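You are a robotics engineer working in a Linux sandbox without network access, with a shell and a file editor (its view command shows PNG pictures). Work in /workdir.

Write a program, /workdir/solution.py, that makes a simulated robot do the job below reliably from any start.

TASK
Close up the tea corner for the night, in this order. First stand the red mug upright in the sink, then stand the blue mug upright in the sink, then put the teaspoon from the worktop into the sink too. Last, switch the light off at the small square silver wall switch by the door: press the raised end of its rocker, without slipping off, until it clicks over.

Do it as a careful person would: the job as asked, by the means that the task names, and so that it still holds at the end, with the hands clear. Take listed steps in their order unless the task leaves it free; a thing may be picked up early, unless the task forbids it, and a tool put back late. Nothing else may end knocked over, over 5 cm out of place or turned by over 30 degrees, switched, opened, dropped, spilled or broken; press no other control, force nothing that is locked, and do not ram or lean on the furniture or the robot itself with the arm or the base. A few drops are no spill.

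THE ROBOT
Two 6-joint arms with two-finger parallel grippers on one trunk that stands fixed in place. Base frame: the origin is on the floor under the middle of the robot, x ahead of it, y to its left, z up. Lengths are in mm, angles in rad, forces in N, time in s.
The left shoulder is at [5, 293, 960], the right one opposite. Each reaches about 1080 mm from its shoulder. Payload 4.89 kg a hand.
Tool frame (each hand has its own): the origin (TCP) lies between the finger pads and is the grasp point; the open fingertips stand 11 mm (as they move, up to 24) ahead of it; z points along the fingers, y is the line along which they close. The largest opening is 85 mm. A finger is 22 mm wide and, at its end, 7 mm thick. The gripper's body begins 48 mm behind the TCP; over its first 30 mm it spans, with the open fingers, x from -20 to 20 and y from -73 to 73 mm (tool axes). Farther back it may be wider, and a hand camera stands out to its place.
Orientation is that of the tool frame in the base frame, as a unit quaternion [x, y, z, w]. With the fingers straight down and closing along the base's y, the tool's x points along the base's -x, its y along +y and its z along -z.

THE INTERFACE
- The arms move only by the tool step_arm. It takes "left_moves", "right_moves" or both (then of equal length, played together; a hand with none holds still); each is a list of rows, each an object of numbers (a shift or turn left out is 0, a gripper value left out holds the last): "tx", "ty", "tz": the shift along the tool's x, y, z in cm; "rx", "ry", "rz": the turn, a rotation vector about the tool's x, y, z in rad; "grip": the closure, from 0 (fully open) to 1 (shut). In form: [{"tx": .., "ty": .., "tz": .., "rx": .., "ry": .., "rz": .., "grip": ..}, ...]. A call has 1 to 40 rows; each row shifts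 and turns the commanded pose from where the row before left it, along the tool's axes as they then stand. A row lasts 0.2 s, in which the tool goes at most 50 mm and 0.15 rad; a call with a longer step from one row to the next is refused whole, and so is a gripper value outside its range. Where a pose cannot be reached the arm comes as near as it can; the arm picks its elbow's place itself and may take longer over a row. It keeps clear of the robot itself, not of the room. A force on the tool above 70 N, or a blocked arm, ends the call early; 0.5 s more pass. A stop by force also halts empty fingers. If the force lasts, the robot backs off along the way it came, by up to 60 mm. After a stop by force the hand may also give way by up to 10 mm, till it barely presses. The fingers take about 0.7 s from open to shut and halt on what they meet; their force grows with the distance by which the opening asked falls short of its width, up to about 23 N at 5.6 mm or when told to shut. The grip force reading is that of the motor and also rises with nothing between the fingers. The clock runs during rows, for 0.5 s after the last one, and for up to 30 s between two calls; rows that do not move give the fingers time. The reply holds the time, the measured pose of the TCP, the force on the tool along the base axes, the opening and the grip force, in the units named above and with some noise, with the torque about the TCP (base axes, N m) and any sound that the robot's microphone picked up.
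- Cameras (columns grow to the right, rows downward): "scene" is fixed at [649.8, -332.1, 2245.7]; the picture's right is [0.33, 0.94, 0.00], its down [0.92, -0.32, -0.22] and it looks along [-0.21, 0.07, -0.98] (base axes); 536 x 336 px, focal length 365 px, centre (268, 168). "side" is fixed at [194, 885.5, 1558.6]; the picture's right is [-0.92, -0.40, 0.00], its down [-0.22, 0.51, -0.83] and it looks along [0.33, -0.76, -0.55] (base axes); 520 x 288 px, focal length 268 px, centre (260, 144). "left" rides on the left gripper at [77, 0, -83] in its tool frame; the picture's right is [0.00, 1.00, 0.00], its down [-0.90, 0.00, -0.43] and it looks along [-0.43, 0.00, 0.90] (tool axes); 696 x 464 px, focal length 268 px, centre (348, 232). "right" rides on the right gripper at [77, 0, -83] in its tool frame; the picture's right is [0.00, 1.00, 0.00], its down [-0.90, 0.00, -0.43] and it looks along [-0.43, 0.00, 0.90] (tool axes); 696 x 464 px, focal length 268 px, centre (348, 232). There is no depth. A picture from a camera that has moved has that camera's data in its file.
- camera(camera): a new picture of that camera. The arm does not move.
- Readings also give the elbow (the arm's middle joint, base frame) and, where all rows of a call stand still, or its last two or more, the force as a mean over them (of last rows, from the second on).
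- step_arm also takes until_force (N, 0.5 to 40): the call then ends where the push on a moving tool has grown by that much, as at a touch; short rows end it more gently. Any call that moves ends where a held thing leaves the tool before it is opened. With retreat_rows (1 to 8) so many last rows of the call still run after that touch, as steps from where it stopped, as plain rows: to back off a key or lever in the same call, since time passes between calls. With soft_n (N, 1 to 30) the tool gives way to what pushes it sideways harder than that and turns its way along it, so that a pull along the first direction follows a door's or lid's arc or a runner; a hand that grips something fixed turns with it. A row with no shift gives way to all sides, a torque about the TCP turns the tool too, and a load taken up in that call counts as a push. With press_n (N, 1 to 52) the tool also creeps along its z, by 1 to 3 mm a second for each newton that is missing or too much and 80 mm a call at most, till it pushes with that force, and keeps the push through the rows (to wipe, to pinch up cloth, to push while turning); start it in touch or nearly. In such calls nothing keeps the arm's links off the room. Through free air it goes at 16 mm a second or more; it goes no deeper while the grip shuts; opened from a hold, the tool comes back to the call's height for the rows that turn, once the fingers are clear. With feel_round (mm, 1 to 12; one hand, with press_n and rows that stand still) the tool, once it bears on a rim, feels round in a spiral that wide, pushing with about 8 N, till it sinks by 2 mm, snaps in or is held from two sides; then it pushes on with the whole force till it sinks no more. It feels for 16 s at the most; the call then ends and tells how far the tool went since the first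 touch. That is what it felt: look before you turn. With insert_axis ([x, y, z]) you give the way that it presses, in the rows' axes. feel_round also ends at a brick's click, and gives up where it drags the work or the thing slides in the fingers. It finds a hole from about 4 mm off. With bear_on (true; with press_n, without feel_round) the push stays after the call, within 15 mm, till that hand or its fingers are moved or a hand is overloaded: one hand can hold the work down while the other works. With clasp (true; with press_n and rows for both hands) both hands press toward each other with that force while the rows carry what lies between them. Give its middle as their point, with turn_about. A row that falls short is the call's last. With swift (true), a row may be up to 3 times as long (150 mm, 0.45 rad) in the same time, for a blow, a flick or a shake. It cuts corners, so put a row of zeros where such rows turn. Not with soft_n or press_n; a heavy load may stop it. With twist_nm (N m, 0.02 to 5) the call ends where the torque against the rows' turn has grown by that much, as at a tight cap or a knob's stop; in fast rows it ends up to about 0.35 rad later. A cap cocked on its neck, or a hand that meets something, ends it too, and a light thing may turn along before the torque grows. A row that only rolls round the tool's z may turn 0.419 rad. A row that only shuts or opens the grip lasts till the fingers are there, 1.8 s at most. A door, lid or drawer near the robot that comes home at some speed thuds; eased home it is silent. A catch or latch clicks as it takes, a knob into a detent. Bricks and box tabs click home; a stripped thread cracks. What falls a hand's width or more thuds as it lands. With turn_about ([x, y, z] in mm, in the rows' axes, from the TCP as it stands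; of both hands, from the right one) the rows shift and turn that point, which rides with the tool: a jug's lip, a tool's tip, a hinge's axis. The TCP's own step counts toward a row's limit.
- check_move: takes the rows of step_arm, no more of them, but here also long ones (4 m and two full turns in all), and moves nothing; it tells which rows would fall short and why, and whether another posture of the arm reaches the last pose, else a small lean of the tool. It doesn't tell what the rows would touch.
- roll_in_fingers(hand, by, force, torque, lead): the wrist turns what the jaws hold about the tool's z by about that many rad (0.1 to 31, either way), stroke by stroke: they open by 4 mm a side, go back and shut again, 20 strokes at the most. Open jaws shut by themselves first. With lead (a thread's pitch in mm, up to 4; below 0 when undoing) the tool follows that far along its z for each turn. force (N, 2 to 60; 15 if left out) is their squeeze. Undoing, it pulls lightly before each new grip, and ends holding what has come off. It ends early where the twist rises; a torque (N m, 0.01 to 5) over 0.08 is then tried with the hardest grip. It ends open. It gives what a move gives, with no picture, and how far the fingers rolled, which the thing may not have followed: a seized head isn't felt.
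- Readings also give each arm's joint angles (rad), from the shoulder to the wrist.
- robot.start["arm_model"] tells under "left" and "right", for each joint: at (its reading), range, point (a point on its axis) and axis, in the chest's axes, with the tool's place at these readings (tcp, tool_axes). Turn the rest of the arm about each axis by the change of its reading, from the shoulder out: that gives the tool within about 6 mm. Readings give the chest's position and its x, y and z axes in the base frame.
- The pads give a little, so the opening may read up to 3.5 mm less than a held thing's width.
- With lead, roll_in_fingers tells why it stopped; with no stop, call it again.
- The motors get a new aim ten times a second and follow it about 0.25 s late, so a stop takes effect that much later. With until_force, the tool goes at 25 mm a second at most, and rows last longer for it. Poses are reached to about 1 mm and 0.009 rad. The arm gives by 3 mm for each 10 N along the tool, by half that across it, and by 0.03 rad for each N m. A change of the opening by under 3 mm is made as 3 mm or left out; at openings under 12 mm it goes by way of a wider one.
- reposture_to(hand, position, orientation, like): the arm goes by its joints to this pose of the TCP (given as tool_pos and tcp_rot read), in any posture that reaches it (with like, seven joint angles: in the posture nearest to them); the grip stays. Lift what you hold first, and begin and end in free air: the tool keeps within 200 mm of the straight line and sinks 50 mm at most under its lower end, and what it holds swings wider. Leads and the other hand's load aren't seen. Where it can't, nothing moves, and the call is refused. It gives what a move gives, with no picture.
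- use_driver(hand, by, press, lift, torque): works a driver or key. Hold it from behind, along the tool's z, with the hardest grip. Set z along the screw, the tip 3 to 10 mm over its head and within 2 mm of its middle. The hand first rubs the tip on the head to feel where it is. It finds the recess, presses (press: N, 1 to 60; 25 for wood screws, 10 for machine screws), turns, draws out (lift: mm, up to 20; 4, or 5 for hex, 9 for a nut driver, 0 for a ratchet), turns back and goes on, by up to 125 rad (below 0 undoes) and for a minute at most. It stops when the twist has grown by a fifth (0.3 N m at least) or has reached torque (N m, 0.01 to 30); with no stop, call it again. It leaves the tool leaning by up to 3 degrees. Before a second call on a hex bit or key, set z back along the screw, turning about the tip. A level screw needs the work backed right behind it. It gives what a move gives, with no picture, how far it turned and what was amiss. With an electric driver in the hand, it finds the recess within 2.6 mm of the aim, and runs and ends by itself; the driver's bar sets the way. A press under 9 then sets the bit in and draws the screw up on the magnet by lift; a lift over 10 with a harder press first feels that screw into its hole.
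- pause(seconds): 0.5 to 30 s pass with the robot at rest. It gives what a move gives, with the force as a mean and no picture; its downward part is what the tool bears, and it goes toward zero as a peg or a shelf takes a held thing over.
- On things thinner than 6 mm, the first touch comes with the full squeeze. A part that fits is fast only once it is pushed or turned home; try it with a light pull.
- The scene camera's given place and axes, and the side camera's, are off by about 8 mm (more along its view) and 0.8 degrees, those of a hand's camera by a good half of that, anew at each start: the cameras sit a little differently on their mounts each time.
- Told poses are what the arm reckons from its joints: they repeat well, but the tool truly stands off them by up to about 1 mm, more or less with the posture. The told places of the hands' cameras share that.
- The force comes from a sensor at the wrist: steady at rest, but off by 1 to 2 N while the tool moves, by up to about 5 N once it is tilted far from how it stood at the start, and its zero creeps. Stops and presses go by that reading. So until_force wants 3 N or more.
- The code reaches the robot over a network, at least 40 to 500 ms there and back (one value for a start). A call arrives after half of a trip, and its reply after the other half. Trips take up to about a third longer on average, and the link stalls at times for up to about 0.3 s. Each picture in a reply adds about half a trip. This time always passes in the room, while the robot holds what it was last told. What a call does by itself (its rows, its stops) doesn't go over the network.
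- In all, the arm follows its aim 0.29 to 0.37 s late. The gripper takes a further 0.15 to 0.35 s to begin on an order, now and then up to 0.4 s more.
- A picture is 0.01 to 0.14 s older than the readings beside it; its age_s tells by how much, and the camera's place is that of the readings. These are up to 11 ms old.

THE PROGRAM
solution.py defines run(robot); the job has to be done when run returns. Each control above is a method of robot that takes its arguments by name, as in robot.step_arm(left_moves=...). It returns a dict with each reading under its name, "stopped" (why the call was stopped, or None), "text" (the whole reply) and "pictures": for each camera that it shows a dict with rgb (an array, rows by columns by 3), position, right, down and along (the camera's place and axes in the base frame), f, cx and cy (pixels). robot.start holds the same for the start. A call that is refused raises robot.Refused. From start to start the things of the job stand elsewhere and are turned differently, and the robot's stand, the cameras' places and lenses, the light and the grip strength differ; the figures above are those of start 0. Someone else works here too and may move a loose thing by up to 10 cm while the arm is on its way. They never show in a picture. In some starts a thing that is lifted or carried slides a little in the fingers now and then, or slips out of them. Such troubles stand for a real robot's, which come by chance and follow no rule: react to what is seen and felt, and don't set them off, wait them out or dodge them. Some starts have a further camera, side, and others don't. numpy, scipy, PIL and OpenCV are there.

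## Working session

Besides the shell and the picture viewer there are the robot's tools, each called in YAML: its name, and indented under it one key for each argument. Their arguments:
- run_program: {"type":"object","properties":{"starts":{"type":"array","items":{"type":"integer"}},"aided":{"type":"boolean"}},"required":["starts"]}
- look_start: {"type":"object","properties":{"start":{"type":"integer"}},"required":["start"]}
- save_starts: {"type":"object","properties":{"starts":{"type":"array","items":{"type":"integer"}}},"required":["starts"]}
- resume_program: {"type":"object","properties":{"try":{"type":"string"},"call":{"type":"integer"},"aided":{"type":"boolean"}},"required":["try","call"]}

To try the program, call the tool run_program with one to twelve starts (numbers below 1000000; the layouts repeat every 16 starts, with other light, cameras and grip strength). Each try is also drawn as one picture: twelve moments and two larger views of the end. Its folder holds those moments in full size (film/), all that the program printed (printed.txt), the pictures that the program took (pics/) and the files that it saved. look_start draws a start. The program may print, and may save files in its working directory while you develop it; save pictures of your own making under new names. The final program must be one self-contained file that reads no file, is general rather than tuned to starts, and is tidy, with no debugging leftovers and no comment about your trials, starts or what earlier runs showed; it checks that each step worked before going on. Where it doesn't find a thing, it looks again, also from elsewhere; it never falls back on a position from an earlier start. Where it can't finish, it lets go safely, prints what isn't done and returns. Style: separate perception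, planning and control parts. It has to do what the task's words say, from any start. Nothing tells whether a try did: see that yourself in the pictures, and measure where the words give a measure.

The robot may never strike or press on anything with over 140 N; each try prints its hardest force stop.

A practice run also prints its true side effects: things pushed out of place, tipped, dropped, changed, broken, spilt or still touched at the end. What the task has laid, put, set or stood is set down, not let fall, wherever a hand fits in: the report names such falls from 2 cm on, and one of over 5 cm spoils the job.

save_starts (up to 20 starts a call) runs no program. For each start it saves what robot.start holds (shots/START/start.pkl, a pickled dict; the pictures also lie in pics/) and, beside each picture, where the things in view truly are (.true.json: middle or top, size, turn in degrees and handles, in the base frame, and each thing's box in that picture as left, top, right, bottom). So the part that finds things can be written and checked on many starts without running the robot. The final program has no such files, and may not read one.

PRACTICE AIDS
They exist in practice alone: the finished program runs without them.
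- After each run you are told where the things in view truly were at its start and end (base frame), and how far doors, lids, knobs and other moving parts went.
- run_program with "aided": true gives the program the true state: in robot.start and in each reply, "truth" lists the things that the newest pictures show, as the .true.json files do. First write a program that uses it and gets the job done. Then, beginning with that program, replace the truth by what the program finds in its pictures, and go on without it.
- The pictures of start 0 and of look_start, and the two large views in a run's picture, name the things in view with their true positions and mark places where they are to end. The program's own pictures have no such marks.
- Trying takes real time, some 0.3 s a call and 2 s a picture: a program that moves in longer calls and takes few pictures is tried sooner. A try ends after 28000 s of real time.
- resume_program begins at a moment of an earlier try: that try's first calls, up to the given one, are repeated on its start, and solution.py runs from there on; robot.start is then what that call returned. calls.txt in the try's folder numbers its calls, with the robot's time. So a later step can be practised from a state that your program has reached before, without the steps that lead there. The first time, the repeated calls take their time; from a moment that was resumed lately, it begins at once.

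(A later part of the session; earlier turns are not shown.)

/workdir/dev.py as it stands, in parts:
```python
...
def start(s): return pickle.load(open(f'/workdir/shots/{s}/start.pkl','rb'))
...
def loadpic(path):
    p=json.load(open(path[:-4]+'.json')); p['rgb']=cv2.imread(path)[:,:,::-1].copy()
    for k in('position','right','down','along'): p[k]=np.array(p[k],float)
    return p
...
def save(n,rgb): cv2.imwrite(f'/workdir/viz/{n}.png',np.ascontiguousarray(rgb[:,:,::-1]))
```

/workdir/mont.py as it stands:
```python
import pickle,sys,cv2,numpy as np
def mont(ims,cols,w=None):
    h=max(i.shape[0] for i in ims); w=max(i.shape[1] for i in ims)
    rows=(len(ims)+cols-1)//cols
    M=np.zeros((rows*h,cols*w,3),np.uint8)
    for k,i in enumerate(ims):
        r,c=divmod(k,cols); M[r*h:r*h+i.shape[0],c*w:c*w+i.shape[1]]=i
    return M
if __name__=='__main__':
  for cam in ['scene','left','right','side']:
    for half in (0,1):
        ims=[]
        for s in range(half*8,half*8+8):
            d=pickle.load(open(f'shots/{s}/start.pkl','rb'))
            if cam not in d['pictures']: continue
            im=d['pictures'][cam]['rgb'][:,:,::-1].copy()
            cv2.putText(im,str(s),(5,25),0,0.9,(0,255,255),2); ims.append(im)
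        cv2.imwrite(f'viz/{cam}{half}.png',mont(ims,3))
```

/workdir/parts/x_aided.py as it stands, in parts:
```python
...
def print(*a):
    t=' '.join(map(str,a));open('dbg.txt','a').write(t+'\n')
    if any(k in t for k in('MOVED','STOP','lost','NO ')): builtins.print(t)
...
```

```bash
cd /workdir; cat parts/c_planning.py; cat parts/d_control.py
```

```text
# ======================================================================================
# Planning
# ======================================================================================

ROOMY = 28.0          # more clearance than this earns a plan nothing
LEAST_CLEARANCE = 6.0
CARRY_GAP = 35.0      # between a carried thing and the worktop
HOVER = 60.0          # over a grasp, for a last look
SET_DOWN_GAP = 30.0   # the last stretch of setting down is done by touch
MUG_OPENING, SPOON_OPENING = 40.0, 28.0
MUG_GRIP_DEPTH = 11.0
SPOON_GRIP_AT = -15.0
LEANS = (0.0, 0.2, -0.2, 0.38, -0.38, 0.55, -0.55)
# The sink fills from its far side, so that the near side stays free for what comes later.
FAVOURITE_SPOTS = {"red": (-90.0, -95.0), "blue": (-90.0, 25.0), "spoon": (-10.0, 130.0)}
KEEP_FREE_FROM = {"red": -35.0, "blue": 75.0, "spoon": np.inf}


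class ArmModel:
    """Closed-form kinematics of one arm, in the elbow-up posture that it starts in."""

    def __init__(self, start, side):
        model = start["arm_model"][side]
        points = np.array(model["point"]) + np.array(start["chest position"])
        base, shoulder, _, elbow, wrist1, wrist2, flange = points
        along = np.array(model["tool_axes"][2])
        inward = np.array(model["axis"][1]) * (-1 if side == "left" else 1)
        self.sign = 1 if side == "left" else -1
        self.base = base
        self.shoulder_offset = (shoulder - base) @ inward
        self.forearm_offset = (wrist1 - base) @ inward
        self.wrist_offset = (wrist2 - base) @ inward
        self.upper_arm = np.linalg.norm(np.cross(elbow - shoulder, inward))
        self.forearm = np.linalg.norm(np.cross(wrist1 - elbow, inward))
        self.wrist_link = np.linalg.norm(np.cross(flange - wrist2, along))
        self.hand_length = (np.array(model["tcp"]) + start["chest position"] - wrist2) @ along
        self.roll_limit = model["range"][6][1]

    def bearing(self, position):
        """Direction of the arm's plane when the wrist is at position."""
        offset = position[..., :2] - self.base[:2]
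        distance = np.maximum(np.linalg.norm(offset, axis=-1), self.wrist_offset + 1)
        return np.arctan2(offset[..., 1], offset[..., 0]) + self.sign * np.arcsin(self.wrist_offset / distance)

    def unwind(self, poses):
        """The same poses, with the yaw that lies within the last joint's range."""
        poses = np.array(poses, float)
        bearing = self.bearing(poses[..., :3] - tool_axes(poses)[..., 2] * self.hand_length)
        poses[..., 3] = bearing + wrap(poses[..., 3] - bearing)
        return poses

    def solve(self, poses):
        """For each pose: spheres round the links, and the slack (mm) to the nearest limit."""
        axes = tool_axes(poses)
        wrist3 = poses[:, :3] - axes[..., 2] * self.hand_length
        bearing = self.bearing(wrist3)
        ahead, inward = heading(bearing), heading(bearing - self.sign * np.pi / 2)
        link = self.sign * np.cross(inward, axes[..., 2])
        link /= np.linalg.norm(link, axis=1, keepdims=True) + 1e-9
        wrist2 = wrist3 - link * self.wrist_link
        wrist1 = wrist2 - inward * (self.wrist_offset - self.forearm_offset)
        out, rise = np.sum((wrist1 - self.base) * ahead, 1), wrist1[:, 2] - self.base[2]
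        span = np.hypot(out, rise)
        cos = (self.upper_arm ** 2 + span ** 2 - self.forearm ** 2) / (2 * self.upper_arm * span)
        slope = (np.arctan2(rise, out) + np.arccos(np.clip(cos, -1, 1)))[:, None]
        elbow = self.base + self.upper_arm * (ahead * np.cos(slope) + UP * np.sin(slope))

        bend = np.arccos(np.clip(np.sum(inward * axes[..., 2], 1), -1, 1))
        roll = np.arctan2(-np.sum(link * axes[..., 1], 1), -np.sum(link * axes[..., 0], 1))
        about = poses[:, 3] - bearing
        roll = about + wrap(-roll - about)
        slack = np.min([self.upper_arm + self.forearm - 6 - span, span - 260, out - 40,
                        200 * (2.35 - bend), 200 * (bend - 0.6),
                        200 * (self.roll_limit - 0.1 - np.abs(roll))], 0)

        centres = [elbow + (wrist1 - elbow) * part for part in np.linspace(0, 1, 9)]
        centres += [elbow + inward * self.shoulder_offset, wrist1 - inward * 15, (wrist1 + wrist2) / 2,
                    wrist2, wrist2 - link * 15, (wrist2 + wrist3) / 2, wrist3, wrist3 - axes[..., 2] * 15]
        radii = [65, 55] + [46] * 7 + [70] + [48] * 7
        return np.stack(centres, 1), np.array(radii, float), slack


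def hand_spheres(opening, load=None):
    """Spheres (x, y, z, radius, meant to touch) in the tool frame: the hand and what it carries."""
    tip, half = tip_reach(opening), opening / 2
    spheres = [(0, 0, z, 44, 0) for z in (-108, -140, -175, -205)]
    spheres += [(80, 0, -92, 29, 0), (52, 0, -118, 26, 0)]
    for side in (-1, 1):
        spheres += [(x, side * (half + 4), tip - z, 7, 1) for x in (-5, 5) for z in (7, 24)]
        spheres += [(0, side * (half + 16), tip - 46, 17, 1), (0, side * (36 + half / 2), -50, 19, 0),
                    (0, side * (48 + half / 6), -70, 20, 0), (0, side * 20, -72, 26, 0)]
    if load is not None:
        spheres += [(*point, 0, 1) for point in load]
    return np.array(spheres, float)


@dataclass
class Scene:
    """What the arms have to keep clear of."""
    counter: Counter
    things: dict = field(default_factory=dict)

    def _rods_and_posts(self, skip):
        """Rods (from, to, radius) and upright posts (foot, radius, height), in the base frame."""
        place = self.counter.to_base
        rods = [(place(a), place(b), 15) for chain in (TAP, TAP_LEVER) for a, b in zip(chain, chain[1:])]
        rods += [(place((BACK_WALL, y, 460)), place((130, y, SHELF_UNDERSIDE)), 15) for y in SHELF_BRACKETS]
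        posts = []
        for name, thing in self.things.items():
            ahead = heading(thing.yaw)
            if name == skip:
                continue
            if thing.kind == "mug":
                posts += [(thing.foot, MUG_RADIUS, MUG_HEIGHT), (thing.foot + 60 * ahead, 17, MUG_HEIGHT - 8)]
            elif thing.kind == "kettle":
                posts += [(thing.foot, KETTLE_RADIUS, KETTLE_HEIGHT),
                          (thing.foot + (KETTLE_HANDLE_REACH - 25) * ahead, 38, KETTLE_HEIGHT - 25)]
            else:
                middle = thing.foot + 2 * UP
                rods.append((middle - 60 * ahead, middle + 60 * ahead, SPOON_HEIGHT - 2))
        return rods, posts

    def distance(self, points, skip=None):
        """Distance of each point from the furniture and from the loose things other than skip."""
        x, y, z = np.moveaxis(self.counter.to_local(points), -1, 0)
        corner = 40.0
        half = [np.interp(z, (-BOWL_DEPTH, 0), (BOWL_FLOOR[k], BOWL_MOUTH[k] - 3)) - corner for k in (0, 1)]
        dx, dy = np.abs(x) - half[0], np.abs(y) - half[1]
        inside = corner - np.hypot(np.maximum(dx, 0), np.maximum(dy, 0)) - np.minimum(np.maximum(dx, dy), 0)
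        beside = np.max([inside, WORKTOP[0] - 40 - x, WORKTOP[2] - y], 0)
        nearest = self._off_corner(beside, z - 3)
        nearest = np.minimum(nearest, np.where(inside > 0, z + BOWL_DEPTH, np.inf))
        nearest = np.minimum(nearest, self._off_corner(SHELF_FRONT - x, SHELF_UNDERSIDE - z))
        nearest = np.minimum(nearest, BACK_WALL - x)
        rods, posts = self._rods_and_posts(skip)
        for a, b, radius in rods:
            offset = points - a
            part = np.clip(offset @ (b - a) / np.dot(b - a, b - a), 0, 1)
            offset = offset - part[..., None] * (b - a)
            nearest = np.minimum(nearest, np.sqrt(np.einsum("...k,...k", offset, offset)) - radius)
        for foot, radius, height in posts:
            aside = np.hypot(points[..., 0] - foot[0], points[..., 1] - foot[1]) - radius
            nearest = np.minimum(nearest, self._off_corner(aside, points[..., 2] - foot[2] - height))
        return nearest

    @staticmethod
    def _off_corner(a, b):
        """Signed distance from the region where both a and b are negative."""
        return np.hypot(np.maximum(a, 0), np.maximum(b, 0)) + np.minimum(np.maximum(a, b), 0)


@dataclass
class Transfer:
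    """Where to take a thing, where to set it down, and its outline in the tool frame."""
    grasp: np.ndarray
    place: np.ndarray
    load: np.ndarray


class Planner:
    """Chooses grasps, places and routes for one arm."""

    def __init__(self, arm, scene):
        self.arm, self.scene = arm, scene

    def clearance(self, poses, spheres, skip=None):
        """Least gap to the room at each pose, or the joints' slack where that is the tighter."""
        poses = np.atleast_2d(poses)
        links, link_radii, slack = self.arm.solve(poses)
        result = np.where(slack < 0, slack, LEAST_CLEARANCE + 2 * slack)
        fit = slack >= 0
        hand = poses[fit, None, :3] + np.einsum("nij,kj->nki", tool_axes(poses[fit]), spheres[:, :3])
        gaps = self.scene.distance(np.concatenate([hand, links[fit]], 1), skip)
        result[fit] = np.minimum(result[fit], np.min(gaps - np.r_[spheres[:, 3], link_radii], 1))
        return result

    def route(self, start, goal, spheres, skip=None):
        """Waypoints of a short, clear way from start to goal, or None."""
        ends = self.clearance(np.array([start, goal]), spheres, skip)
        if ends[1] < 0:
            return None
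        needed, wanted = min(LEAST_CLEARANCE, ends.min() - 2), min(ROOMY, ends.min())
        best, best_cost = None, np.inf
        for length, way in sorted(self._ways(start, goal), key=lambda option: option[0]):
            if length >= best_cost:
                break
            gaps = self.clearance(subdivide(way, 15.0, 0.08), spheres, skip)
            cost = length + 25 * max(0, wanted - gaps.min()) + 1.0 * np.sum(np.maximum(0, ROOMY - gaps))
            if gaps.min() >= needed and cost < best_cost:
                best, best_cost = way[1:], cost
        return best

    def _ways(self, start, goal):
        """Candidate ways with their lengths: straight, or up and over, drawn back or round the front."""
        front = np.r_[-self.scene.counter.axes[:, 0], 0, 0]
        ways = [[start, goal]]
        for rise in (0, 45, 100, 170, 260):
            for pull in (0, 50, 130):
                a, b = (self._drawn_back(pose, pull, max(start[2], goal[2]) + rise) for pose in (start, goal))
                ways += [[start, a, goal], [start, b, goal], [start, a, b, goal]]
                for detour in (90, 200):
                    for turn in (a, (a + b) / 2, b):
                        ways.append([start, a, np.r_[(a[:3] + b[:3]) / 2, turn[3:]] + detour * front, b, goal])
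        return [(np.linalg.norm(np.diff(way, axis=0)[:, :3], axis=1).sum() + len(way), np.array(way)) for way in ways]

    def _drawn_back(self, pose, pull, height):
        towards = self.arm.base[:2] - pose[:2]
        return np.r_[pose[:2] + pull * towards / np.linalg.norm(towards), height, pose[3:]]

    def viewpoint(self, target, distance, yaw, lean=0.0):
        """A clear pose whose fingers point at target from about distance, near that yaw and lean."""
        options = np.array([(far, turn, tip) for far in (1.0, 0.85, 1.15) for turn in np.arange(-1.5, 1.51, 0.25)
                            for tip in np.arange(0, 0.8, 0.1)])
        poses = np.c_[np.zeros((len(options), 3)), yaw + options[:, 1], options[:, 2]]
        poses[:, :3] = target - tool_axes(poses)[..., 2] * distance * options[:, :1]
        poses = self.arm.unwind(poses)
        costs = np.abs(options - (1.0, 0.0, lean)) @ (8.0, 1.0, 8.0)
        costs[self.clearance(poses, hand_spheres(85)) < ROOMY] = np.inf
        return poses[np.argmin(costs)] if np.isfinite(costs.min()) else None

    def transfer(self, name):
        """The best way to take a thing and set it down in the sink, or None."""
        thing = self.scene.things[name]
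        opening = MUG_OPENING if thing.kind == "mug" else SPOON_OPENING
        grasps, costs, families = self._grasps(thing)
        approach = [raised(grasps, HOVER), raised(grasps, SET_DOWN_GAP)]
        costs = costs + self._approach_cost(grasps, approach, hand_spheres(opening), name)
        best, best_cost, tried = None, np.inf, []
        for index in np.argsort(costs):
            if costs[index] >= best_cost:
                break
            if tried.count(families[index]) >= 2:
                continue
            tried.append(families[index])
            place, cost, load = self.placement(name, grasps[index])
            if costs[index] + cost < best_cost:
                best, best_cost = Transfer(grasps[index], place, load), costs[index] + cost
        return best

    def _grasps(self, thing):
        """Candidate grasps with their costs and a key shared by those that carry the thing alike."""
        options = []
        for lean in LEANS:
            if thing.kind == "mug":
                for off_handle in np.radians(np.arange(60, 301, 12)):
                    for side in (-1, 1):
                        around = thing.yaw + off_handle
                        position = (thing.foot + (MUG_RADIUS - MUG_WALL / 2) * heading(around)
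                                    + (MUG_HEIGHT - MUG_GRIP_DEPTH) * UP)
                        cost = 3 * abs(np.sin(off_handle)) + 40 * abs(lean)
                        options.append((make_pose(position, around + side * np.pi / 2, lean), cost, (lean, side)))
            else:
                height = tip_reach(0) * np.cos(lean) + 11 * abs(np.sin(lean)) + 1.5
                for turn in (0, np.pi):
                    position = (thing.foot + SPOON_GRIP_AT * heading(thing.yaw) + height * UP
                                - np.tan(lean) * (height - 8) * heading(thing.yaw + turn))
                    options.append((make_pose(position, thing.yaw + turn, lean), 70 * abs(lean), (lean, turn)))
        grasps, costs, families = zip(*options)
        return self.arm.unwind(grasps), np.array(costs), families

    def _approach_cost(self, poses, approach, spheres, skip):
        """Cost of coming down to each pose by way of approach: zero with room, infinite with none."""
        gap = self.clearance(poses, spheres[spheres[:, 4] == 0], skip)
        for stage in reversed(approach):
            fit = gap >= LEAST_CLEARANCE
            gap[fit] = np.minimum(gap[fit], self.clearance(stage[fit], spheres, skip))
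        twist = np.abs(poses[:, 3] - self.arm.bearing(poses[:, :3]))
        return np.where(gap >= LEAST_CLEARANCE, np.maximum(0, ROOMY - gap) ** 2 / 8 + 1.5 * twist, np.inf)

    def descent(self, place):
        """Waypoints from above the rim down to just over place, slanting in from the worktop's side."""
        aside = np.r_[self.scene.counter.axes[:, 1], 0, 0]
        stages = ((BOWL_DEPTH + CARRY_GAP, 55), (160, 28), (115, 0), (70, 0), (SET_DOWN_GAP, 0))
        return [raised(place, height) + shift * aside for height, shift in stages]

    def placement(self, name, grasp):
        """The best pose for setting down a thing taken at grasp, its cost, and the load's outline."""
        thing, counter = self.scene.things[name], self.scene.counter
        axes = tool_axes(grasp)
        load, foot = (thing.outline() - grasp[:3]) @ axes, (thing.foot - grasp[:3]) @ axes
        spots = np.array([(x, y, -BOWL_DEPTH) for x in np.arange(-110, 111, 20) for y in np.arange(-155, 146, 20)], float)
        yaws = np.arange(0, 2 * np.pi, np.pi / 9)
        spots, yaws = np.repeat(spots, len(yaws), 0), np.tile(yaws, len(spots))
        poses = np.c_[counter.to_base(spots), yaws, np.full(len(yaws), grasp[4])]
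        poses[:, :3] -= tool_axes(poses) @ foot
        poses = self.arm.unwind(poses)

        lying = counter.to_local(poses[:, None, :3] + np.einsum("nij,kj->nki", tool_axes(poses), load))
        off_drain = np.hypot(lying[..., 0] - DRAIN[0], lying[..., 1] - DRAIN[1]) - DRAIN[2]
        off_drain = np.where(lying[..., 2] < 5 - BOWL_DEPTH, off_drain, np.inf).min(1)
        fit = (off_drain > 6) & (np.hypot(spots[:, 0] - DRAIN[0], spots[:, 1] - DRAIN[1]) > DRAIN[2])
        fit &= self.arm.solve(poses)[2] > 0
        poses, spots, lying = poses[fit], spots[fit], lying[fit]
        if not len(poses):
            return None, np.inf, load
        costs = 0.15 * np.linalg.norm(spots[:, :2] - FAVOURITE_SPOTS[name], axis=1)
        costs += 0.7 * np.maximum(0, lying[..., 1].max(1) - KEEP_FREE_FROM[name])
        costs += 1.5 * np.abs(poses[:, 3] - grasp[3])
        opening = MUG_OPENING if thing.kind == "mug" else SPOON_OPENING
        costs += self._approach_cost(poses, self.descent(poses), hand_spheres(opening, load), name)
        best = np.argmin(costs)
        return poses[best], costs[best], load


def subdivide(way, step, turn):
    """Poses along the waypoints, at most step and turn apart, both ends included."""
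    poses = [np.asarray(way[0], float)[None]]
    for a, b in zip(way, way[1:]):
        count = int(np.ceil(max(np.linalg.norm((b - a)[:3]) / step, np.linalg.norm((b - a)[3:]) / turn)))
        poses.append(a + (b - a) * np.linspace(0, 1, count + 1)[1:, None])
    return np.vstack(poses)


# ======================================================================================
# Control
# ======================================================================================

FULL_OPENING = 85.0
TRAVEL_STEP, CARRY_STEP, TOUCH_STEP = 40.0, 24.0, 3.0   # mm per row
TURN_STEP = 0.12                                        # rad per row
ROWS_PER_CALL = 40


class Hand:
    """Moves one arm. Rows are steps from the commanded pose, so that pose is kept here."""

    def __init__(self, robot, side):
        self.robot, self.side = robot, side
        self.heard = []
        self.pose = np.zeros(5)
        self._read(robot.start)
        self._aim_at_reading()

    def _read(self, reply):
        self.position = np.array(reply[f"{self.side}_tool_pos"], float)
        self.axes = Rotation.from_quat(reply[f"{self.side}_tcp_rot"]).as_matrix()
        self.force = np.array(reply[f"{self.side}_contact_force"], float)
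        self.opening = float(reply[f"{self.side}_grip_width"])
        if reply.get("heard"):
            self.heard.append(str(reply["heard"]))

    def _aim_at_reading(self):
        yaw = np.arctan2(-self.axes[0, 1], self.axes[1, 1])
        lean = np.arctan2(self.axes[:, 2] @ heading(yaw), -self.axes[2, 2])
        self.pose = make_pose(self.position, self.pose[3] + wrap(yaw - self.pose[3]), lean)
        self._aim_axes = self.axes

    def _send(self, rows, **options):
        reply = self.robot.step_arm(**{f"{self.side}_moves": rows}, **options)
        self._read(reply)
        return reply["stopped"]

    def _rows(self, poses):
        rows, position, axes = [], self.pose[:3], self._aim_axes
        for pose, next_axes in zip(poses, tool_axes(poses)):
            shift = (pose[:3] - position) @ axes / 10
            turn = Rotation.from_matrix(axes.T @ next_axes).as_rotvec()
            rows.append(dict(zip(("tx", "ty", "tz", "rx", "ry", "rz"), map(float, (*shift, *turn)))))
            position, axes = pose[:3], next_axes
        return rows

    def follow(self, waypoints, step=TRAVEL_STEP, opening=None, settle=False, **options):
        """Goes through the waypoints; returns why it was stopped, or None."""
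        poses = subdivide([self.pose, *waypoints], step, TURN_STEP)
        poses = np.vstack([poses[1:], poses[[-1] * (2 if settle or len(poses) == 1 else 0)]])
        for first in range(0, len(poses), ROWS_PER_CALL):
            part = poses[first:first + ROWS_PER_CALL]
            rows = self._rows(part)
            if opening is not None:
                rows[0]["grip"] = 1 - opening / FULL_OPENING
            stopped = self._send(rows, **options)
            if stopped:
                self._aim_at_reading()
                return stopped
            self.pose, self._aim_axes = part[-1], tool_axes(part[-1])
        return None

    def move(self, waypoints, **options):
        """Like follow, through free air: also makes sure that the last waypoint was reached."""
        stopped = self.follow(waypoints, **options)
        for tries_left in (2, 1, 0):
            turn = Rotation.from_matrix(self.axes.T @ self._aim_axes).magnitude()
            if stopped or (np.linalg.norm(self.position - self.pose[:3]) < 3 and turn < 0.025):
                return stopped
            self._aim_at_reading()
            if not tries_left or np.linalg.norm(self.position - waypoints[-1][:3]) > 30:
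                break
            stopped = self.follow(waypoints[-1:], settle=True)
        return "the pose was not reached"

    def set_opening(self, opening):
        return self._send([{"grip": 1 - opening / FULL_OPENING}])

    def steady_force(self):
        self._read(self.robot.pause(seconds=0.5))
        return self.force

    def picture(self):
        return self.robot.camera(camera=self.side)["pictures"][self.side]
```

```bash
cd /workdir; cat parts/x_aided.py; cat dev.py; cat tplan.py
```

```text
import pickle,builtins
def print(*a):
    t=' '.join(map(str,a));open('dbg.txt','a').write(t+'\n')
    if any(k in t for k in('MOVED','STOP','lost','NO ')): builtins.print(t)
def run(robot):
    np.set_printoptions(precision=1,suppress=True,linewidth=150)
    L,R=Hand(robot,'left'),Hand(robot,'right');log=[]
    T=robot.start['truth']
    c=Counter(np.array([t for t in T if 'sink' in t['name']][0]['top'])+[0,0,170],0.)
    sw=np.array([t for t in T if 'switch' in t['name']][0]['centre'])
    sc=Scene(c);sc.things['kettle']=Thing('kettle',c.to_base([55,603,0]),-np.pi/2)
    P=Planner(ArmModel(robot.start,'left'),sc)
    def upd(T):
        ms=[t for t in T if t['name']=='mug']
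        new={}
        if len(ms)==2:
            for n,t in zip(['red','blue'],ms):
                a=np.radians(t['yaw']);new[n]=Thing('mug',np.r_[t['centre'][:2],t['foot_top_z'][0]]-19*heading(a),a);new[n].tilt=t['tilt']
        for t in T:
            if t['name']=='teaspoon': new['spoon']=Thing('spoon',np.r_[t['centre'][:2],t['foot_top_z'][0]],np.radians(t['yaw']));new['spoon'].tilt=t['tilt']
            if t['name']=='kettle base': print('KETTLE',c.to_local(t['centre']),t['yaw']) if not hasattr(c,'k') else 0;c.k=1;sc.things['kettle']=Thing('kettle',np.r_[t['centre'][:2],910],np.radians(t['yaw']))
        return new
    def look(H,tag,held=None):
        r=robot.camera(camera=H.side);log.append(dict(side=H.side,tag=tag,truth=r['truth'],opening=H.opening,position=H.position,axes=H.axes));pickle.dump(log,open('log.pkl','wb'))
        for n,t in upd(r['truth']).items():
            if n==held and (t.tilt>3 or tag[:3]=='set' or tag[:3]=='lif'): print('   held',n,tag,'tilt',t.tilt,'rel',(t.foot-H.position)@H.axes)
            if n==held: continue
            o=sc.things.get(n)
            if o is not None and np.linalg.norm(o.foot-t.foot)>4: print('   MOVED',n,tag,o.foot,'->',t.foot,'yaw %.2f %.2f'%(o.yaw,t.yaw),'tilt',t.tilt)
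            sc.things[n]=t
    def go(goal,sph=None,skip=None,**kw):
        way=P.route(L.pose,goal,hand_spheres(L.opening) if sph is None else sph,skip)
        if way is None: print('NO ROUTE',L.pose,goal);raise SystemExit
        return ck(L.move(list(way),**kw))
    def ck(s):
        if s: print('   STOP',s[:150],L.position,L.heard)
        return s
    sc.things.update(upd(T))
    R.move([make_pose((380,-520,1340),-0.5,0.0)])
    class V:
        def __getitem__(s,k): return {'sink':lambda:P.viewpoint(c.to_base((-60,20,-170)),400,0),'A':lambda:P.viewpoint(c.to_base((-110,380,0)),330,0,0.2),'B':lambda:P.viewpoint(c.to_base((-150,640,0)),330,0,0.2)}[k]()
    views=V()
    try:
      for k in('B','A','sink'): go(views[k],settle=True);look(L,k)
      for n in('red','blue','spoon'):
        for attempt in range(4):
            th=sc.things[n]
            if c.in_bowl(th.foot) or th.tilt>20: break
            op=MUG_OPENING if n!='spoon' else SPOON_OPENING
            tr=P.transfer(n)
            if tr is None: print('NO PLAN',n);break
            print(n,'grasp',tr.grasp,'lean',tr.grasp[4],'place',tr.place)
            go(P.viewpoint(th.foot+40*UP,190,tr.grasp[3],0.1),opening=op,settle=True);look(L,'high '+n)
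            if np.linalg.norm(sc.things[n].foot-th.foot)>4: continue
            go(raised(tr.grasp,HOVER),settle=True);look(L,'hover '+n)
            if np.linalg.norm(sc.things[n].foot-th.foot)>4: continue
            if n=='spoon':
                L.move([raised(tr.grasp,15)]);L.follow([raised(tr.grasp,-8)],step=TOUCH_STEP,until_force=4);print('   touch',L.position[2]-tr.grasp[2]);L.move([raised(L.pose,2)])
            else: ck(L.follow([tr.grasp],step=5,until_force=6))
            look(L,'at '+n)
            if np.linalg.norm(sc.things[n].foot-th.foot)>4: L.move([raised(L.pose,HOVER)]);continue
            f0=L.steady_force();L.set_opening(0);print('   width',L.opening,L.force-f0)
            s=ck(L.move([raised(tr.grasp,CARRY_GAP)],step=12,settle=True));print('   lifted',L.opening,L.force-f0);look(L,'lifted '+n,n)
            D=P.descent(tr.place)
            if not s: s=go(D[0],hand_spheres(6,tr.load),n,step=CARRY_STEP);look(L,'entry '+n,n)
            if not s: s=ck(L.move(D[1:],step=CARRY_STEP));look(L,'low '+n,n)
            if s:
                print('   lost at',L.position-tr.grasp[:3],L.opening,L.force-f0);L.steady_force();look(L,'lost '+n)
                L.move([raised(L.pose,100)],opening=85);go(views['A']);look(L,'A');continue
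            L.follow([raised(tr.place,-12)],step=TOUCH_STEP,until_force=4);print('   set',L.position[2]-tr.place[2],L.steady_force()-f0,L.opening);look(L,'set '+n,n)
            L.set_opening(op-8);ck(L.move(D[::-1]))
            sc.things.pop(n)
            go(views['sink'],opening=85,settle=True);look(L,'sink');print('   now',c.to_local(sc.things[n].foot),sc.things[n].tilt,L.heard)
      go(make_pose((380,250,1300),0,0))
    except SystemExit: pass
    R.set_opening(85);look(R,'open')
    for p,yaw,lean in [((380,-560,1330),-1.1,0.95),((470,-600,1300),-1.15,1.2)]:
        ck(R.move([make_pose(p,yaw,lean)],settle=True));look(R,'far')
    def near(back,yaw,lean,dz): 
        p=make_pose(sw+[0,0,dz],yaw,lean);p[:3]-=tool_axes(p)[:,2]*back;return p
    for a in[(140,-1.2,1.25,-20),(110,-0.75,1.25,-20)]:
        ck(R.move([near(*a)],settle=True));look(R,'near')
    R.set_opening(0);p=near(60,-1.2,1.27,20);ck(R.move([p],settle=True));look(R,'shut')
    corners=np.array([[a*11,b*7,24] for a in(-1,1) for b in(-1,1)])@tool_axes(p).T
    p[:3]=sw+[0,14,20]-corners[np.argmin(corners[:,1])];R.move([p],settle=True);f0=R.force;R.heard=[]
    for F in(12,22,35):
        R.follow([p+[0,-30,0,0,0]],step=1.5,until_force=F);print('press',F,R.position-p[:3],R.force-f0,R.heard)
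        if R.heard: break
    R.move([p,near(140,-1.2,1.25,-20)],settle=True);look(R,'after')
import pickle,json,glob,os,numpy as np,cv2
from mont import mont
def start(s): return pickle.load(open(f'/workdir/shots/{s}/start.pkl','rb'))
def truth(s): return json.load(open(f'/workdir/shots/{s}/pics/000_scene.true.json'))['things']
def loadpic(path):
    p=json.load(open(path[:-4]+'.json')); p['rgb']=cv2.imread(path)[:,:,::-1].copy()
    for k in('position','right','down','along'): p[k]=np.array(p[k],float)
    return p
def Rc(p): return np.stack([p['right'],p['down'],p['along']],1)
def proj(p,X):
    c=(np.asarray(X,float)-p['position'])@Rc(p)
    return np.stack([p['cx']+p['f']*c[...,0]/c[...,2],p['cy']+p['f']*c[...,1]/c[...,2]],-1)
def ray(p,u,v):
    d=Rc(p)@np.array([(u-p['cx'])/p['f'],(v-p['cy'])/p['f'],1]); return d/np.linalg.norm(d)
def onz(p,u,v,z):
    d=ray(p,u,v); return p['position']+d*(z-p['position'][2])/d[2]
def tri(obs):
    A=np.zeros((3,3));b=np.zeros(3)
    for o,d in obs:
        M=np.eye(3)-np.outer(d,d);A+=M;b+=M@o
    X=np.linalg.solve(A,b)
    return X,[round(float(np.linalg.norm(np.cross(X-o,d))),1) for o,d in obs]
def ortho(p,z,x0,x1,y0,y1,res=1.0):
    xs=np.arange(x0,x1,res);ys=np.arange(y0,y1,res)
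    X,Y=np.meshgrid(xs,ys,indexing='ij')
    uv=proj(p,np.stack([X,Y,np.full_like(X,z)],-1)).astype(np.float32)-0.5
    return cv2.remap(p['rgb'],uv[...,0],uv[...,1],cv2.INTER_CUBIC)
def save(n,rgb): cv2.imwrite(f'/workdir/viz/{n}.png',np.ascontiguousarray(rgb[:,:,::-1]))
import time,sys
exec(open('parts/a_head.py').read()+open('parts/c_planning.py').read())
import dev
np.set_printoptions(precision=2,suppress=True,linewidth=150)
def scene_of(s):
    T=dev.truth(s);c=Counter(np.array(T[1]['top'])+[0,0,170],0.)
    sc=Scene(c)
    for n,t in zip(['red','blue'],[T[0],T[2]]):
        a=np.radians(t['yaw']);sc.things[n]=Thing('mug',np.r_[t['centre'][:2],910]-19*heading(a),a)
    sc.things['spoon']=Thing('spoon',np.r_[T[3]['centre'][:2],910],np.radians(T[3]['yaw']))
    sc.things['kettle']=Thing('kettle',c.to_base([55,603,0]),-np.pi/2)
    return sc
if __name__=='__main__':
  d=dev.start(0)
  for side in('left','right'):
    A=ArmModel(d,side);
    print(A.solve(np.array([[*d[side+'_tool_pos'],0,0]]))[0][0,[0,8,12,15]].round().tolist())
  for s in range(16):
    d=dev.start(s);sc=scene_of(s);P=Planner(ArmModel(d,'left'),sc)
    for n in('red','blue','spoon'):
        t=time.time();T=P.transfer(n);t=time.time()-t
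        if T is None: print(s,n,'NONE');continue
        th=sc.things[n];foot=T.place[:3]+tool_axes(T.place)@((th.foot-T.grasp[:3])@tool_axes(T.grasp))
        sp=hand_spheres(6,T.load);t2=time.time()
        way=P.route(raised(T.grasp,CARRY_GAP),P.descent(T.place)[0],sp,n);t2=time.time()-t2
        g=P.clearance(subdivide(np.vstack([raised(T.grasp,CARRY_GAP),way]),10,.05),sp,n).min() if way is not None else -99
        h=hand_spheres(40);h=h[h[:,4]==0]
        print(s,n,'grasp',T.grasp[3:],'spot',sc.counter.to_local(foot)[:2].round(),'yaw %.2f'%T.place[3],'clear %.0f %.0f route %.0f'%(P.clearance(T.grasp,h,n)[0],P.clearance(T.place,h,n)[0],g),None if way is None else (len(way),round(way[:,2].max()-T.grasp[2])),'t %.1f %.1f'%(t,t2))
        sc.things[n]=Thing(th.kind,foot,th.yaw+T.place[3]-T.grasp[3])
```

```bash
cd /workdir; cat mont.py; ls runs runs/007_start0 runs/007_start0/pics | head -120; python -c "
import pickle
L=pickle.load(open('runs/007_start0/log.pkl','rb'))
for i,l in enumerate(L): print(i,l['side'],l['tag'],l['opening'],l['position'].round())
print(L[0]['truth'])
"; cat runs/007_start0/pics/001_left.json
```

```text
import pickle,sys,cv2,numpy as np
def mont(ims,cols,w=None):
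    h=max(i.shape[0] for i in ims); w=max(i.shape[1] for i in ims)
    rows=(len(ims)+cols-1)//cols
    M=np.zeros((rows*h,cols*w,3),np.uint8)
    for k,i in enumerate(ims):
        r,c=divmod(k,cols); M[r*h:r*h+i.shape[0],c*w:c*w+i.shape[1]]=i
    return M
if __name__=='__main__':
  for cam in ['scene','left','right','side']:
    for half in (0,1):
        ims=[]
        for s in range(half*8,half*8+8):
            d=pickle.load(open(f'shots/{s}/start.pkl','rb'))
            if cam not in d['pictures']: continue
            im=d['pictures'][cam]['rgb'][:,:,::-1].copy()
            cv2.putText(im,str(s),(5,25),0,0.9,(0,255,255),2); ims.append(im)
        cv2.imwrite(f'viz/{cam}{half}.png',mont(ims,3))
runs:
002_start0
003_start0
004_start0
005_start1
005_start12
005_start5
006_start12
006_start2
006_start3
006_start4
006_start5
006_start7
007_start0
007_start10
007_start11
007_start13
007_start14
007_start15
007_start17
007_start20
007_start28
007_start6
007_start8
007_start9

runs/007_start0:
calls.txt
dbg.txt
film
film.png
log.pkl
pics
printed.txt
solution.py

runs/007_start0/pics:
000_left.json
000_left.png
000_right.json
000_right.png
000_scene.json
000_scene.png
000_side.json
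000_side.png
004_left.json
004_left.png
006_left.json
006_left.png
009_left.json
009_left.png
011_left.json
011_left.png
014_left.json
014_left.png
016_left.json
016_left.png
021_left.json
021_left.png
024_left.json
024_left.png
026_left.json
026_left.png
030_left.json
030_left.png
035_left.json
035_left.png
037_left.json
037_left.png
039_left.json
039_left.png
042_left.json
042_left.png
047_left.json
047_left.png
050_left.json
050_left.png
052_left.json
052_left.png
056_left.json
056_left.png
061_left.json
061_left.png
063_left.json
063_left.png
066_left.json
066_left.png
070_left.json
070_left.png
075_left.json
075_left.png
078_left.json
078_left.png
080_left.json
080_left.png
084_left.json
084_left.png
089_left.json
089_left.png
093_right.json
093_right.png
096_right.json
096_right.png
098_right.json
098_right.png
100_right.json
100_right.png
102_right.json
102_right.png
106_right.json
106_right.png
111_right.json
111_right.png
0 left B 85.2 [ 495.  535. 1233.]
1 left A 85.2 [ 535.  275. 1234.]
2 left sink 85.2 [ 651.  -85. 1139.]
3 left high red 40.0 [ 444.  230. 1139.]
4 left hover red 40.0 [ 460.  268. 1054.]
5 left at red 40.0 [460. 268. 994.]
6 left lifted red 6.0 [ 459.  268. 1030.]
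7 left entry red 6.0 [ 645. -117. 1029.]
8 left low red 6.0 [ 645. -172.  854.]
9 left set red 6.0 [ 646. -171.  826.]
10 left sink 85.2 [ 651.  -87. 1140.]
11 left high blue 40.0 [ 693.  263. 1140.]
12 left hover blue 40.0 [ 734.  260. 1055.]
13 left at blue 40.0 [734. 260. 996.]
14 left lifted blue 5.6 [ 734.  260. 1030.]
15 left entry blue 5.6 [ 645.  -55. 1030.]
16 left low blue 5.6 [ 644. -109.  854.]
17 left set blue 5.6 [ 644. -108.  826.]
18 left sink 84.8 [ 650.  -84. 1140.]
19 left high spoon 27.6 [ 491.  491. 1138.]
20 left hover spoon 27.6 [492. 494. 995.]
21 left at spoon 27.6 [492. 494. 936.]
22 left lifted spoon 7.2 [490. 494. 970.]
23 left entry spoon 7.2 [705.  75. 971.]
24 left low spoon 7.2 [706.  19. 797.]
25 left set spoon 7.2 [706.  19. 766.]
26 left sink 85.2 [ 651.  -88. 1139.]
27 right open 85.2 [ 380. -520. 1340.]
28 right far 85.2 [ 380. -560. 1330.]
29 right far 85.2 [ 470. -600. 1300.]
30 right near 85.2 [ 463. -712. 1267.]
31 right near 85.2 [ 434. -765. 1258.]
32 right shut 0.0 [ 490. -783. 1280.]
33 right after 0.0 [ 462. -713. 1267.]
[{'name': 'mug', 'centre': [478.0, 242.0, 957.0], 'size': [116.0, 78.0, 95.0], 'yaw': 35.0, 'tilt': 0, 'foot_top_z': [910.0, 1005.0], 'handles': [[522.0, 273.0, 965.0]]}, {'name': 'sink bowl inside', 'top': [711.0, -105.0, 740.0], 'size': [436.0, 346.0], 'yaw': -90.0}, {'name': 'mug', 'centre': [685.0, 287.0, 957.0], 'size': [116.0, 78.0, 95.0], 'yaw': 160.0, 'tilt': 0, 'foot_top_z': [910.0, 1005.0], 'handles': [[635.0, 305.0, 965.0]]}, {'name': 'teaspoon', 'centre': [493.0, 508.0, 917.0], 'size': [140.0, 29.0, 14.0], 'yaw': 78.0, 'tilt': 0, 'foot_top_z': [910.0, 924.0], 'handles': [[489.0, 489.0, 917.0]]}, {'name': 'door light switch rocker', 'centre': [510.0, -836.0, 1243.0], 'handles': [[510.0, -836.0, 1223.0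]], 'moves': 'turns', 'axis': [-1.0, 0.0, 0.0], 'pivot': [510.0, -837.0, 1243.0], 'now': 7.0, 'shut_open': [-7.0, 7.0]}, {'name': 'kettle lid', 'centre': [767.0, 495.0, 1125.0], 'handles': [[766.0, 511.0, 1148.0]], 'moves': 'turns', 'axis': [1.0, 0.0, 0.0], 'pivot': [766.0, 436.0, 1125.0], 'now': -0.0, 'shut_open': [0.0, 82.0]}, {'name': 'kettle switch', 'centre': [669.0, 443.0, 948.0], 'handles': [[665.0, 440.0, 952.0]], 'moves': 'turns', 'axis': [0.5, -0.87, 0.0], 'pivot': [703.0, 462.0, 948.0], 'now': 0.0, 'shut_open': [0.0, 14.0]}, {'name': 'kettle', 'centre': [766.0, 467.0, 1024.0], 'size': [219.0, 156.0, 196.0], 'yaw': -90.0, 'tilt': 0, 'foot_top_z': [926.0, 1122.0], 'handles': [[766.0, 373.0, 1039.0]]}, {'name': 'kettle base', 'centre': [766.0, 498.0, 921.0], 'size': [179.0, 179.0, 23.0], 'yaw': -90.0, 'tilt': 0, 'foot_top_z': [910.0, 933.0]}]cat: runs/007_start0/pics/001_left.json: No such file or directory
```

```bash
cd /workdir; cat > data.py <<'E'
import pickle,glob,os,json,numpy as np,dev
RUNS=['005_start1']+['006_start%d'%s for s in(2,3,4,5,12,7)]+['007_start%d'%s for s in(0,6,8,9,10,11,13,14,15,17,20,28)]
def load(run):
    """list of entries with 'path' added; and dict of start pictures"""
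    L=pickle.load(open(f'/workdir/runs/{run}/log.pkl','rb'))
    fs=sorted(f for f in glob.glob(f'/workdir/runs/{run}/pics/*.png') if not os.path.basename(f).startswith('000'))
    assert len(fs)==len(L),(run,len(fs),len(L))
    for l,f in zip(L,fs): l['path']=f
    return L
def startpics(run): return {os.path.basename(f)[4:-4]:dev.loadpic(f) for f in glob.glob(f'/workdir/runs/{run}/pics/000*.png')}
def sink(L):
    for l in L:
        for t in l['truth']:
            if 'sink' in t['name']: return np.array(t['top'])+[0,0,170]
E
cat runs/007_start0/pics/004_left.json; python -c "
import data,dev
L=data.load('007_start0')
dev.save('m',dev.mont([dev.loadpic(L[i]['path'])['rgb'] for i in(0,1,2,3,4,5)],2))
"
```

```text
{"position": [404.3, 534.4, 1299.0], "right": [0.002, 1.0, 0.0032], "down": [0.7983, -0.0035, 0.6022], "along": [0.6022, 0.0013, -0.7983], "f": 267.8, "cx": 348.0, "cy": 232.0, "age_s": 0.083}
```

View /workdir/viz/m.png

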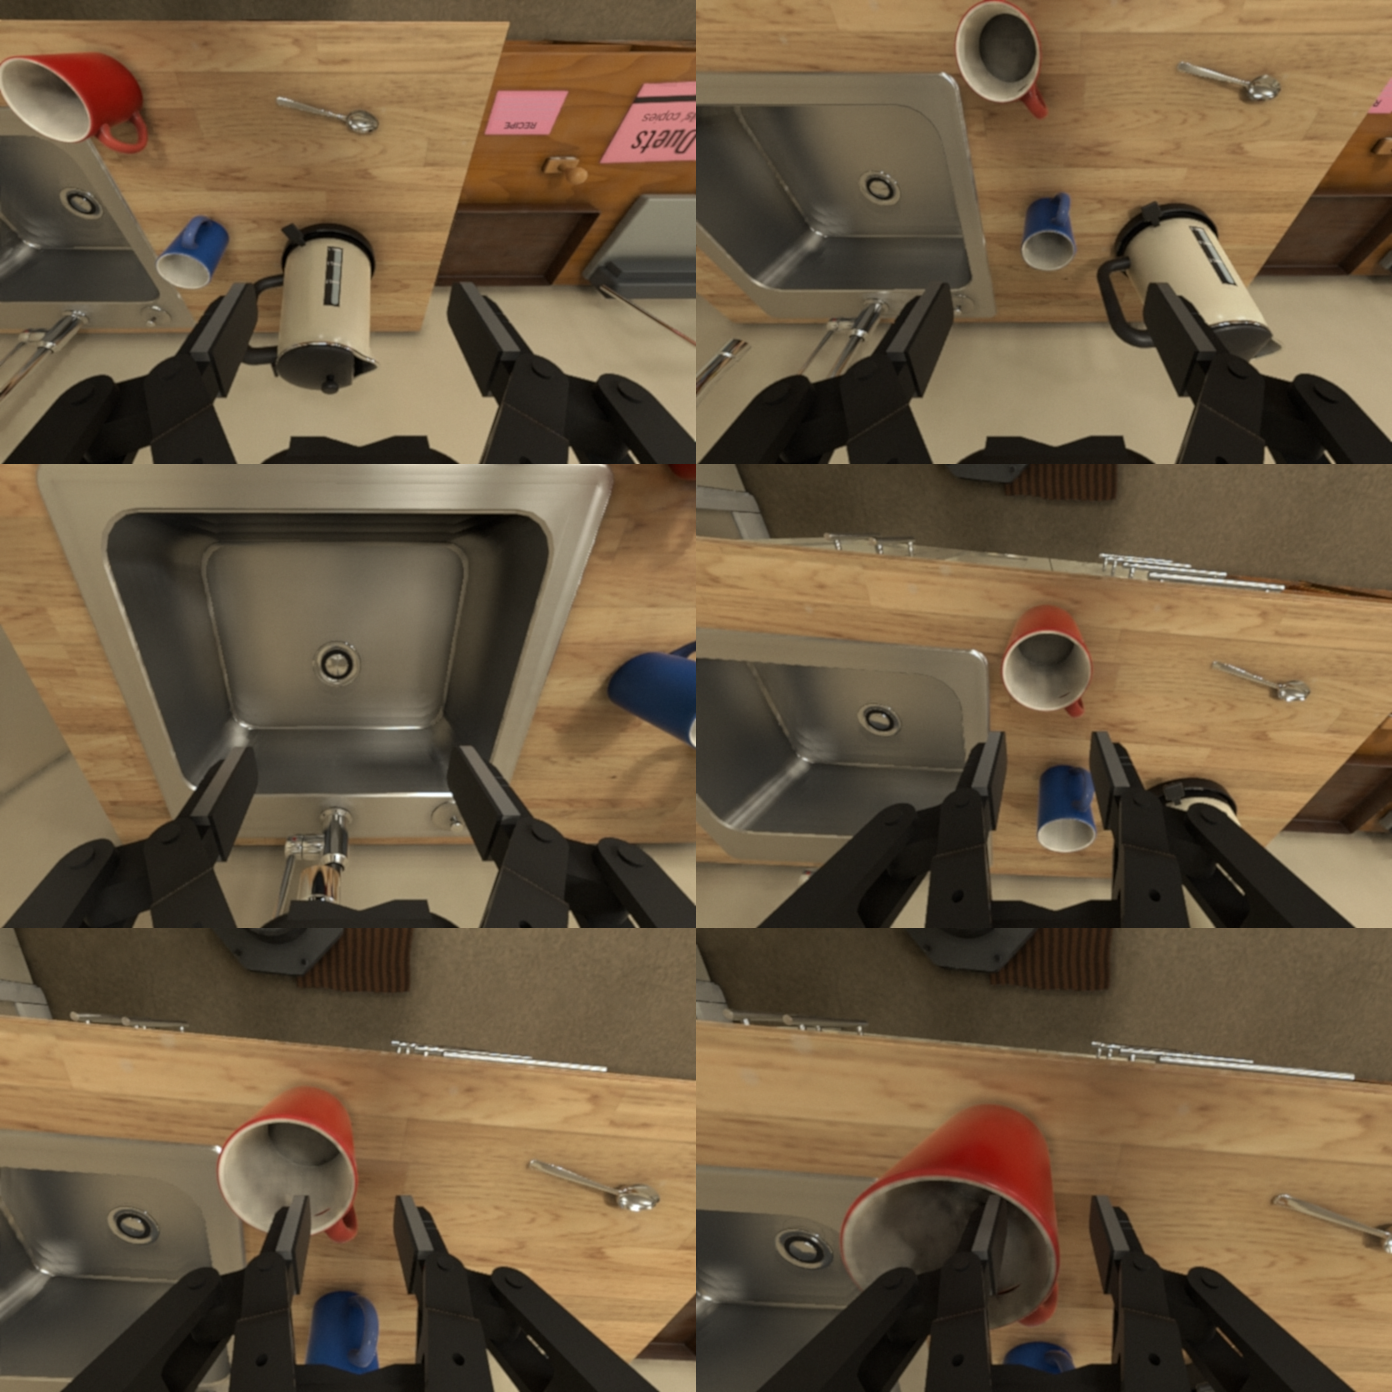

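```bash
cd /workdir; cat > t.py <<'E'
import dev,cv2,numpy as np,data
ims=[]
for s in(0,3,7,11):
  d=dev.start(s)
  for side in('left','right'):
    im=d['pictures'][side]['rgb'].astype(float)
    im=(255*(im/255)**0.55).astype(np.uint8)
    ims.append(cv2.resize(np.hstack([im[270:410,165:270],im[270:410,430:535]]),None,fx=3,fy=3,interpolation=cv2.INTER_CUBIC))
dev.save('m',dev.mont(ims,2)[:1300])
print(d.keys()); print({k:v for k,v in d['pictures']['left'].items() if k!='rgb'})
E
python t.py
```

```text
dict_keys(['stopped', 'text', 'time_s', 'left_tool_pos', 'left_tcp_rot', 'left_contact_force', 'left_ft_torque', 'left_grip_width', 'left_grip_force', 'left_joint angles', 'left_elbow', 'right_tool_pos', 'right_tcp_rot', 'right_contact_force', 'right_ft_torque', 'right_grip_width', 'right_grip_force', 'right_joint angles', 'right_elbow', 'chest position', 'chest axes', 'pictures', 'arm_model'])
{'position': array([ 305.6,   62.4, 1409.2]), 'right': array([-6.e-04,  1.e+00,  1.e-04]), 'down': array([9.026e-01, 6.000e-04, 4.305e-01]), 'along': array([ 4.305e-01,  3.000e-04, -9.026e-01]), 'f': 267.8, 'cx': 348.0, 'cy': 232.0, 'age_s': 0.023}
```

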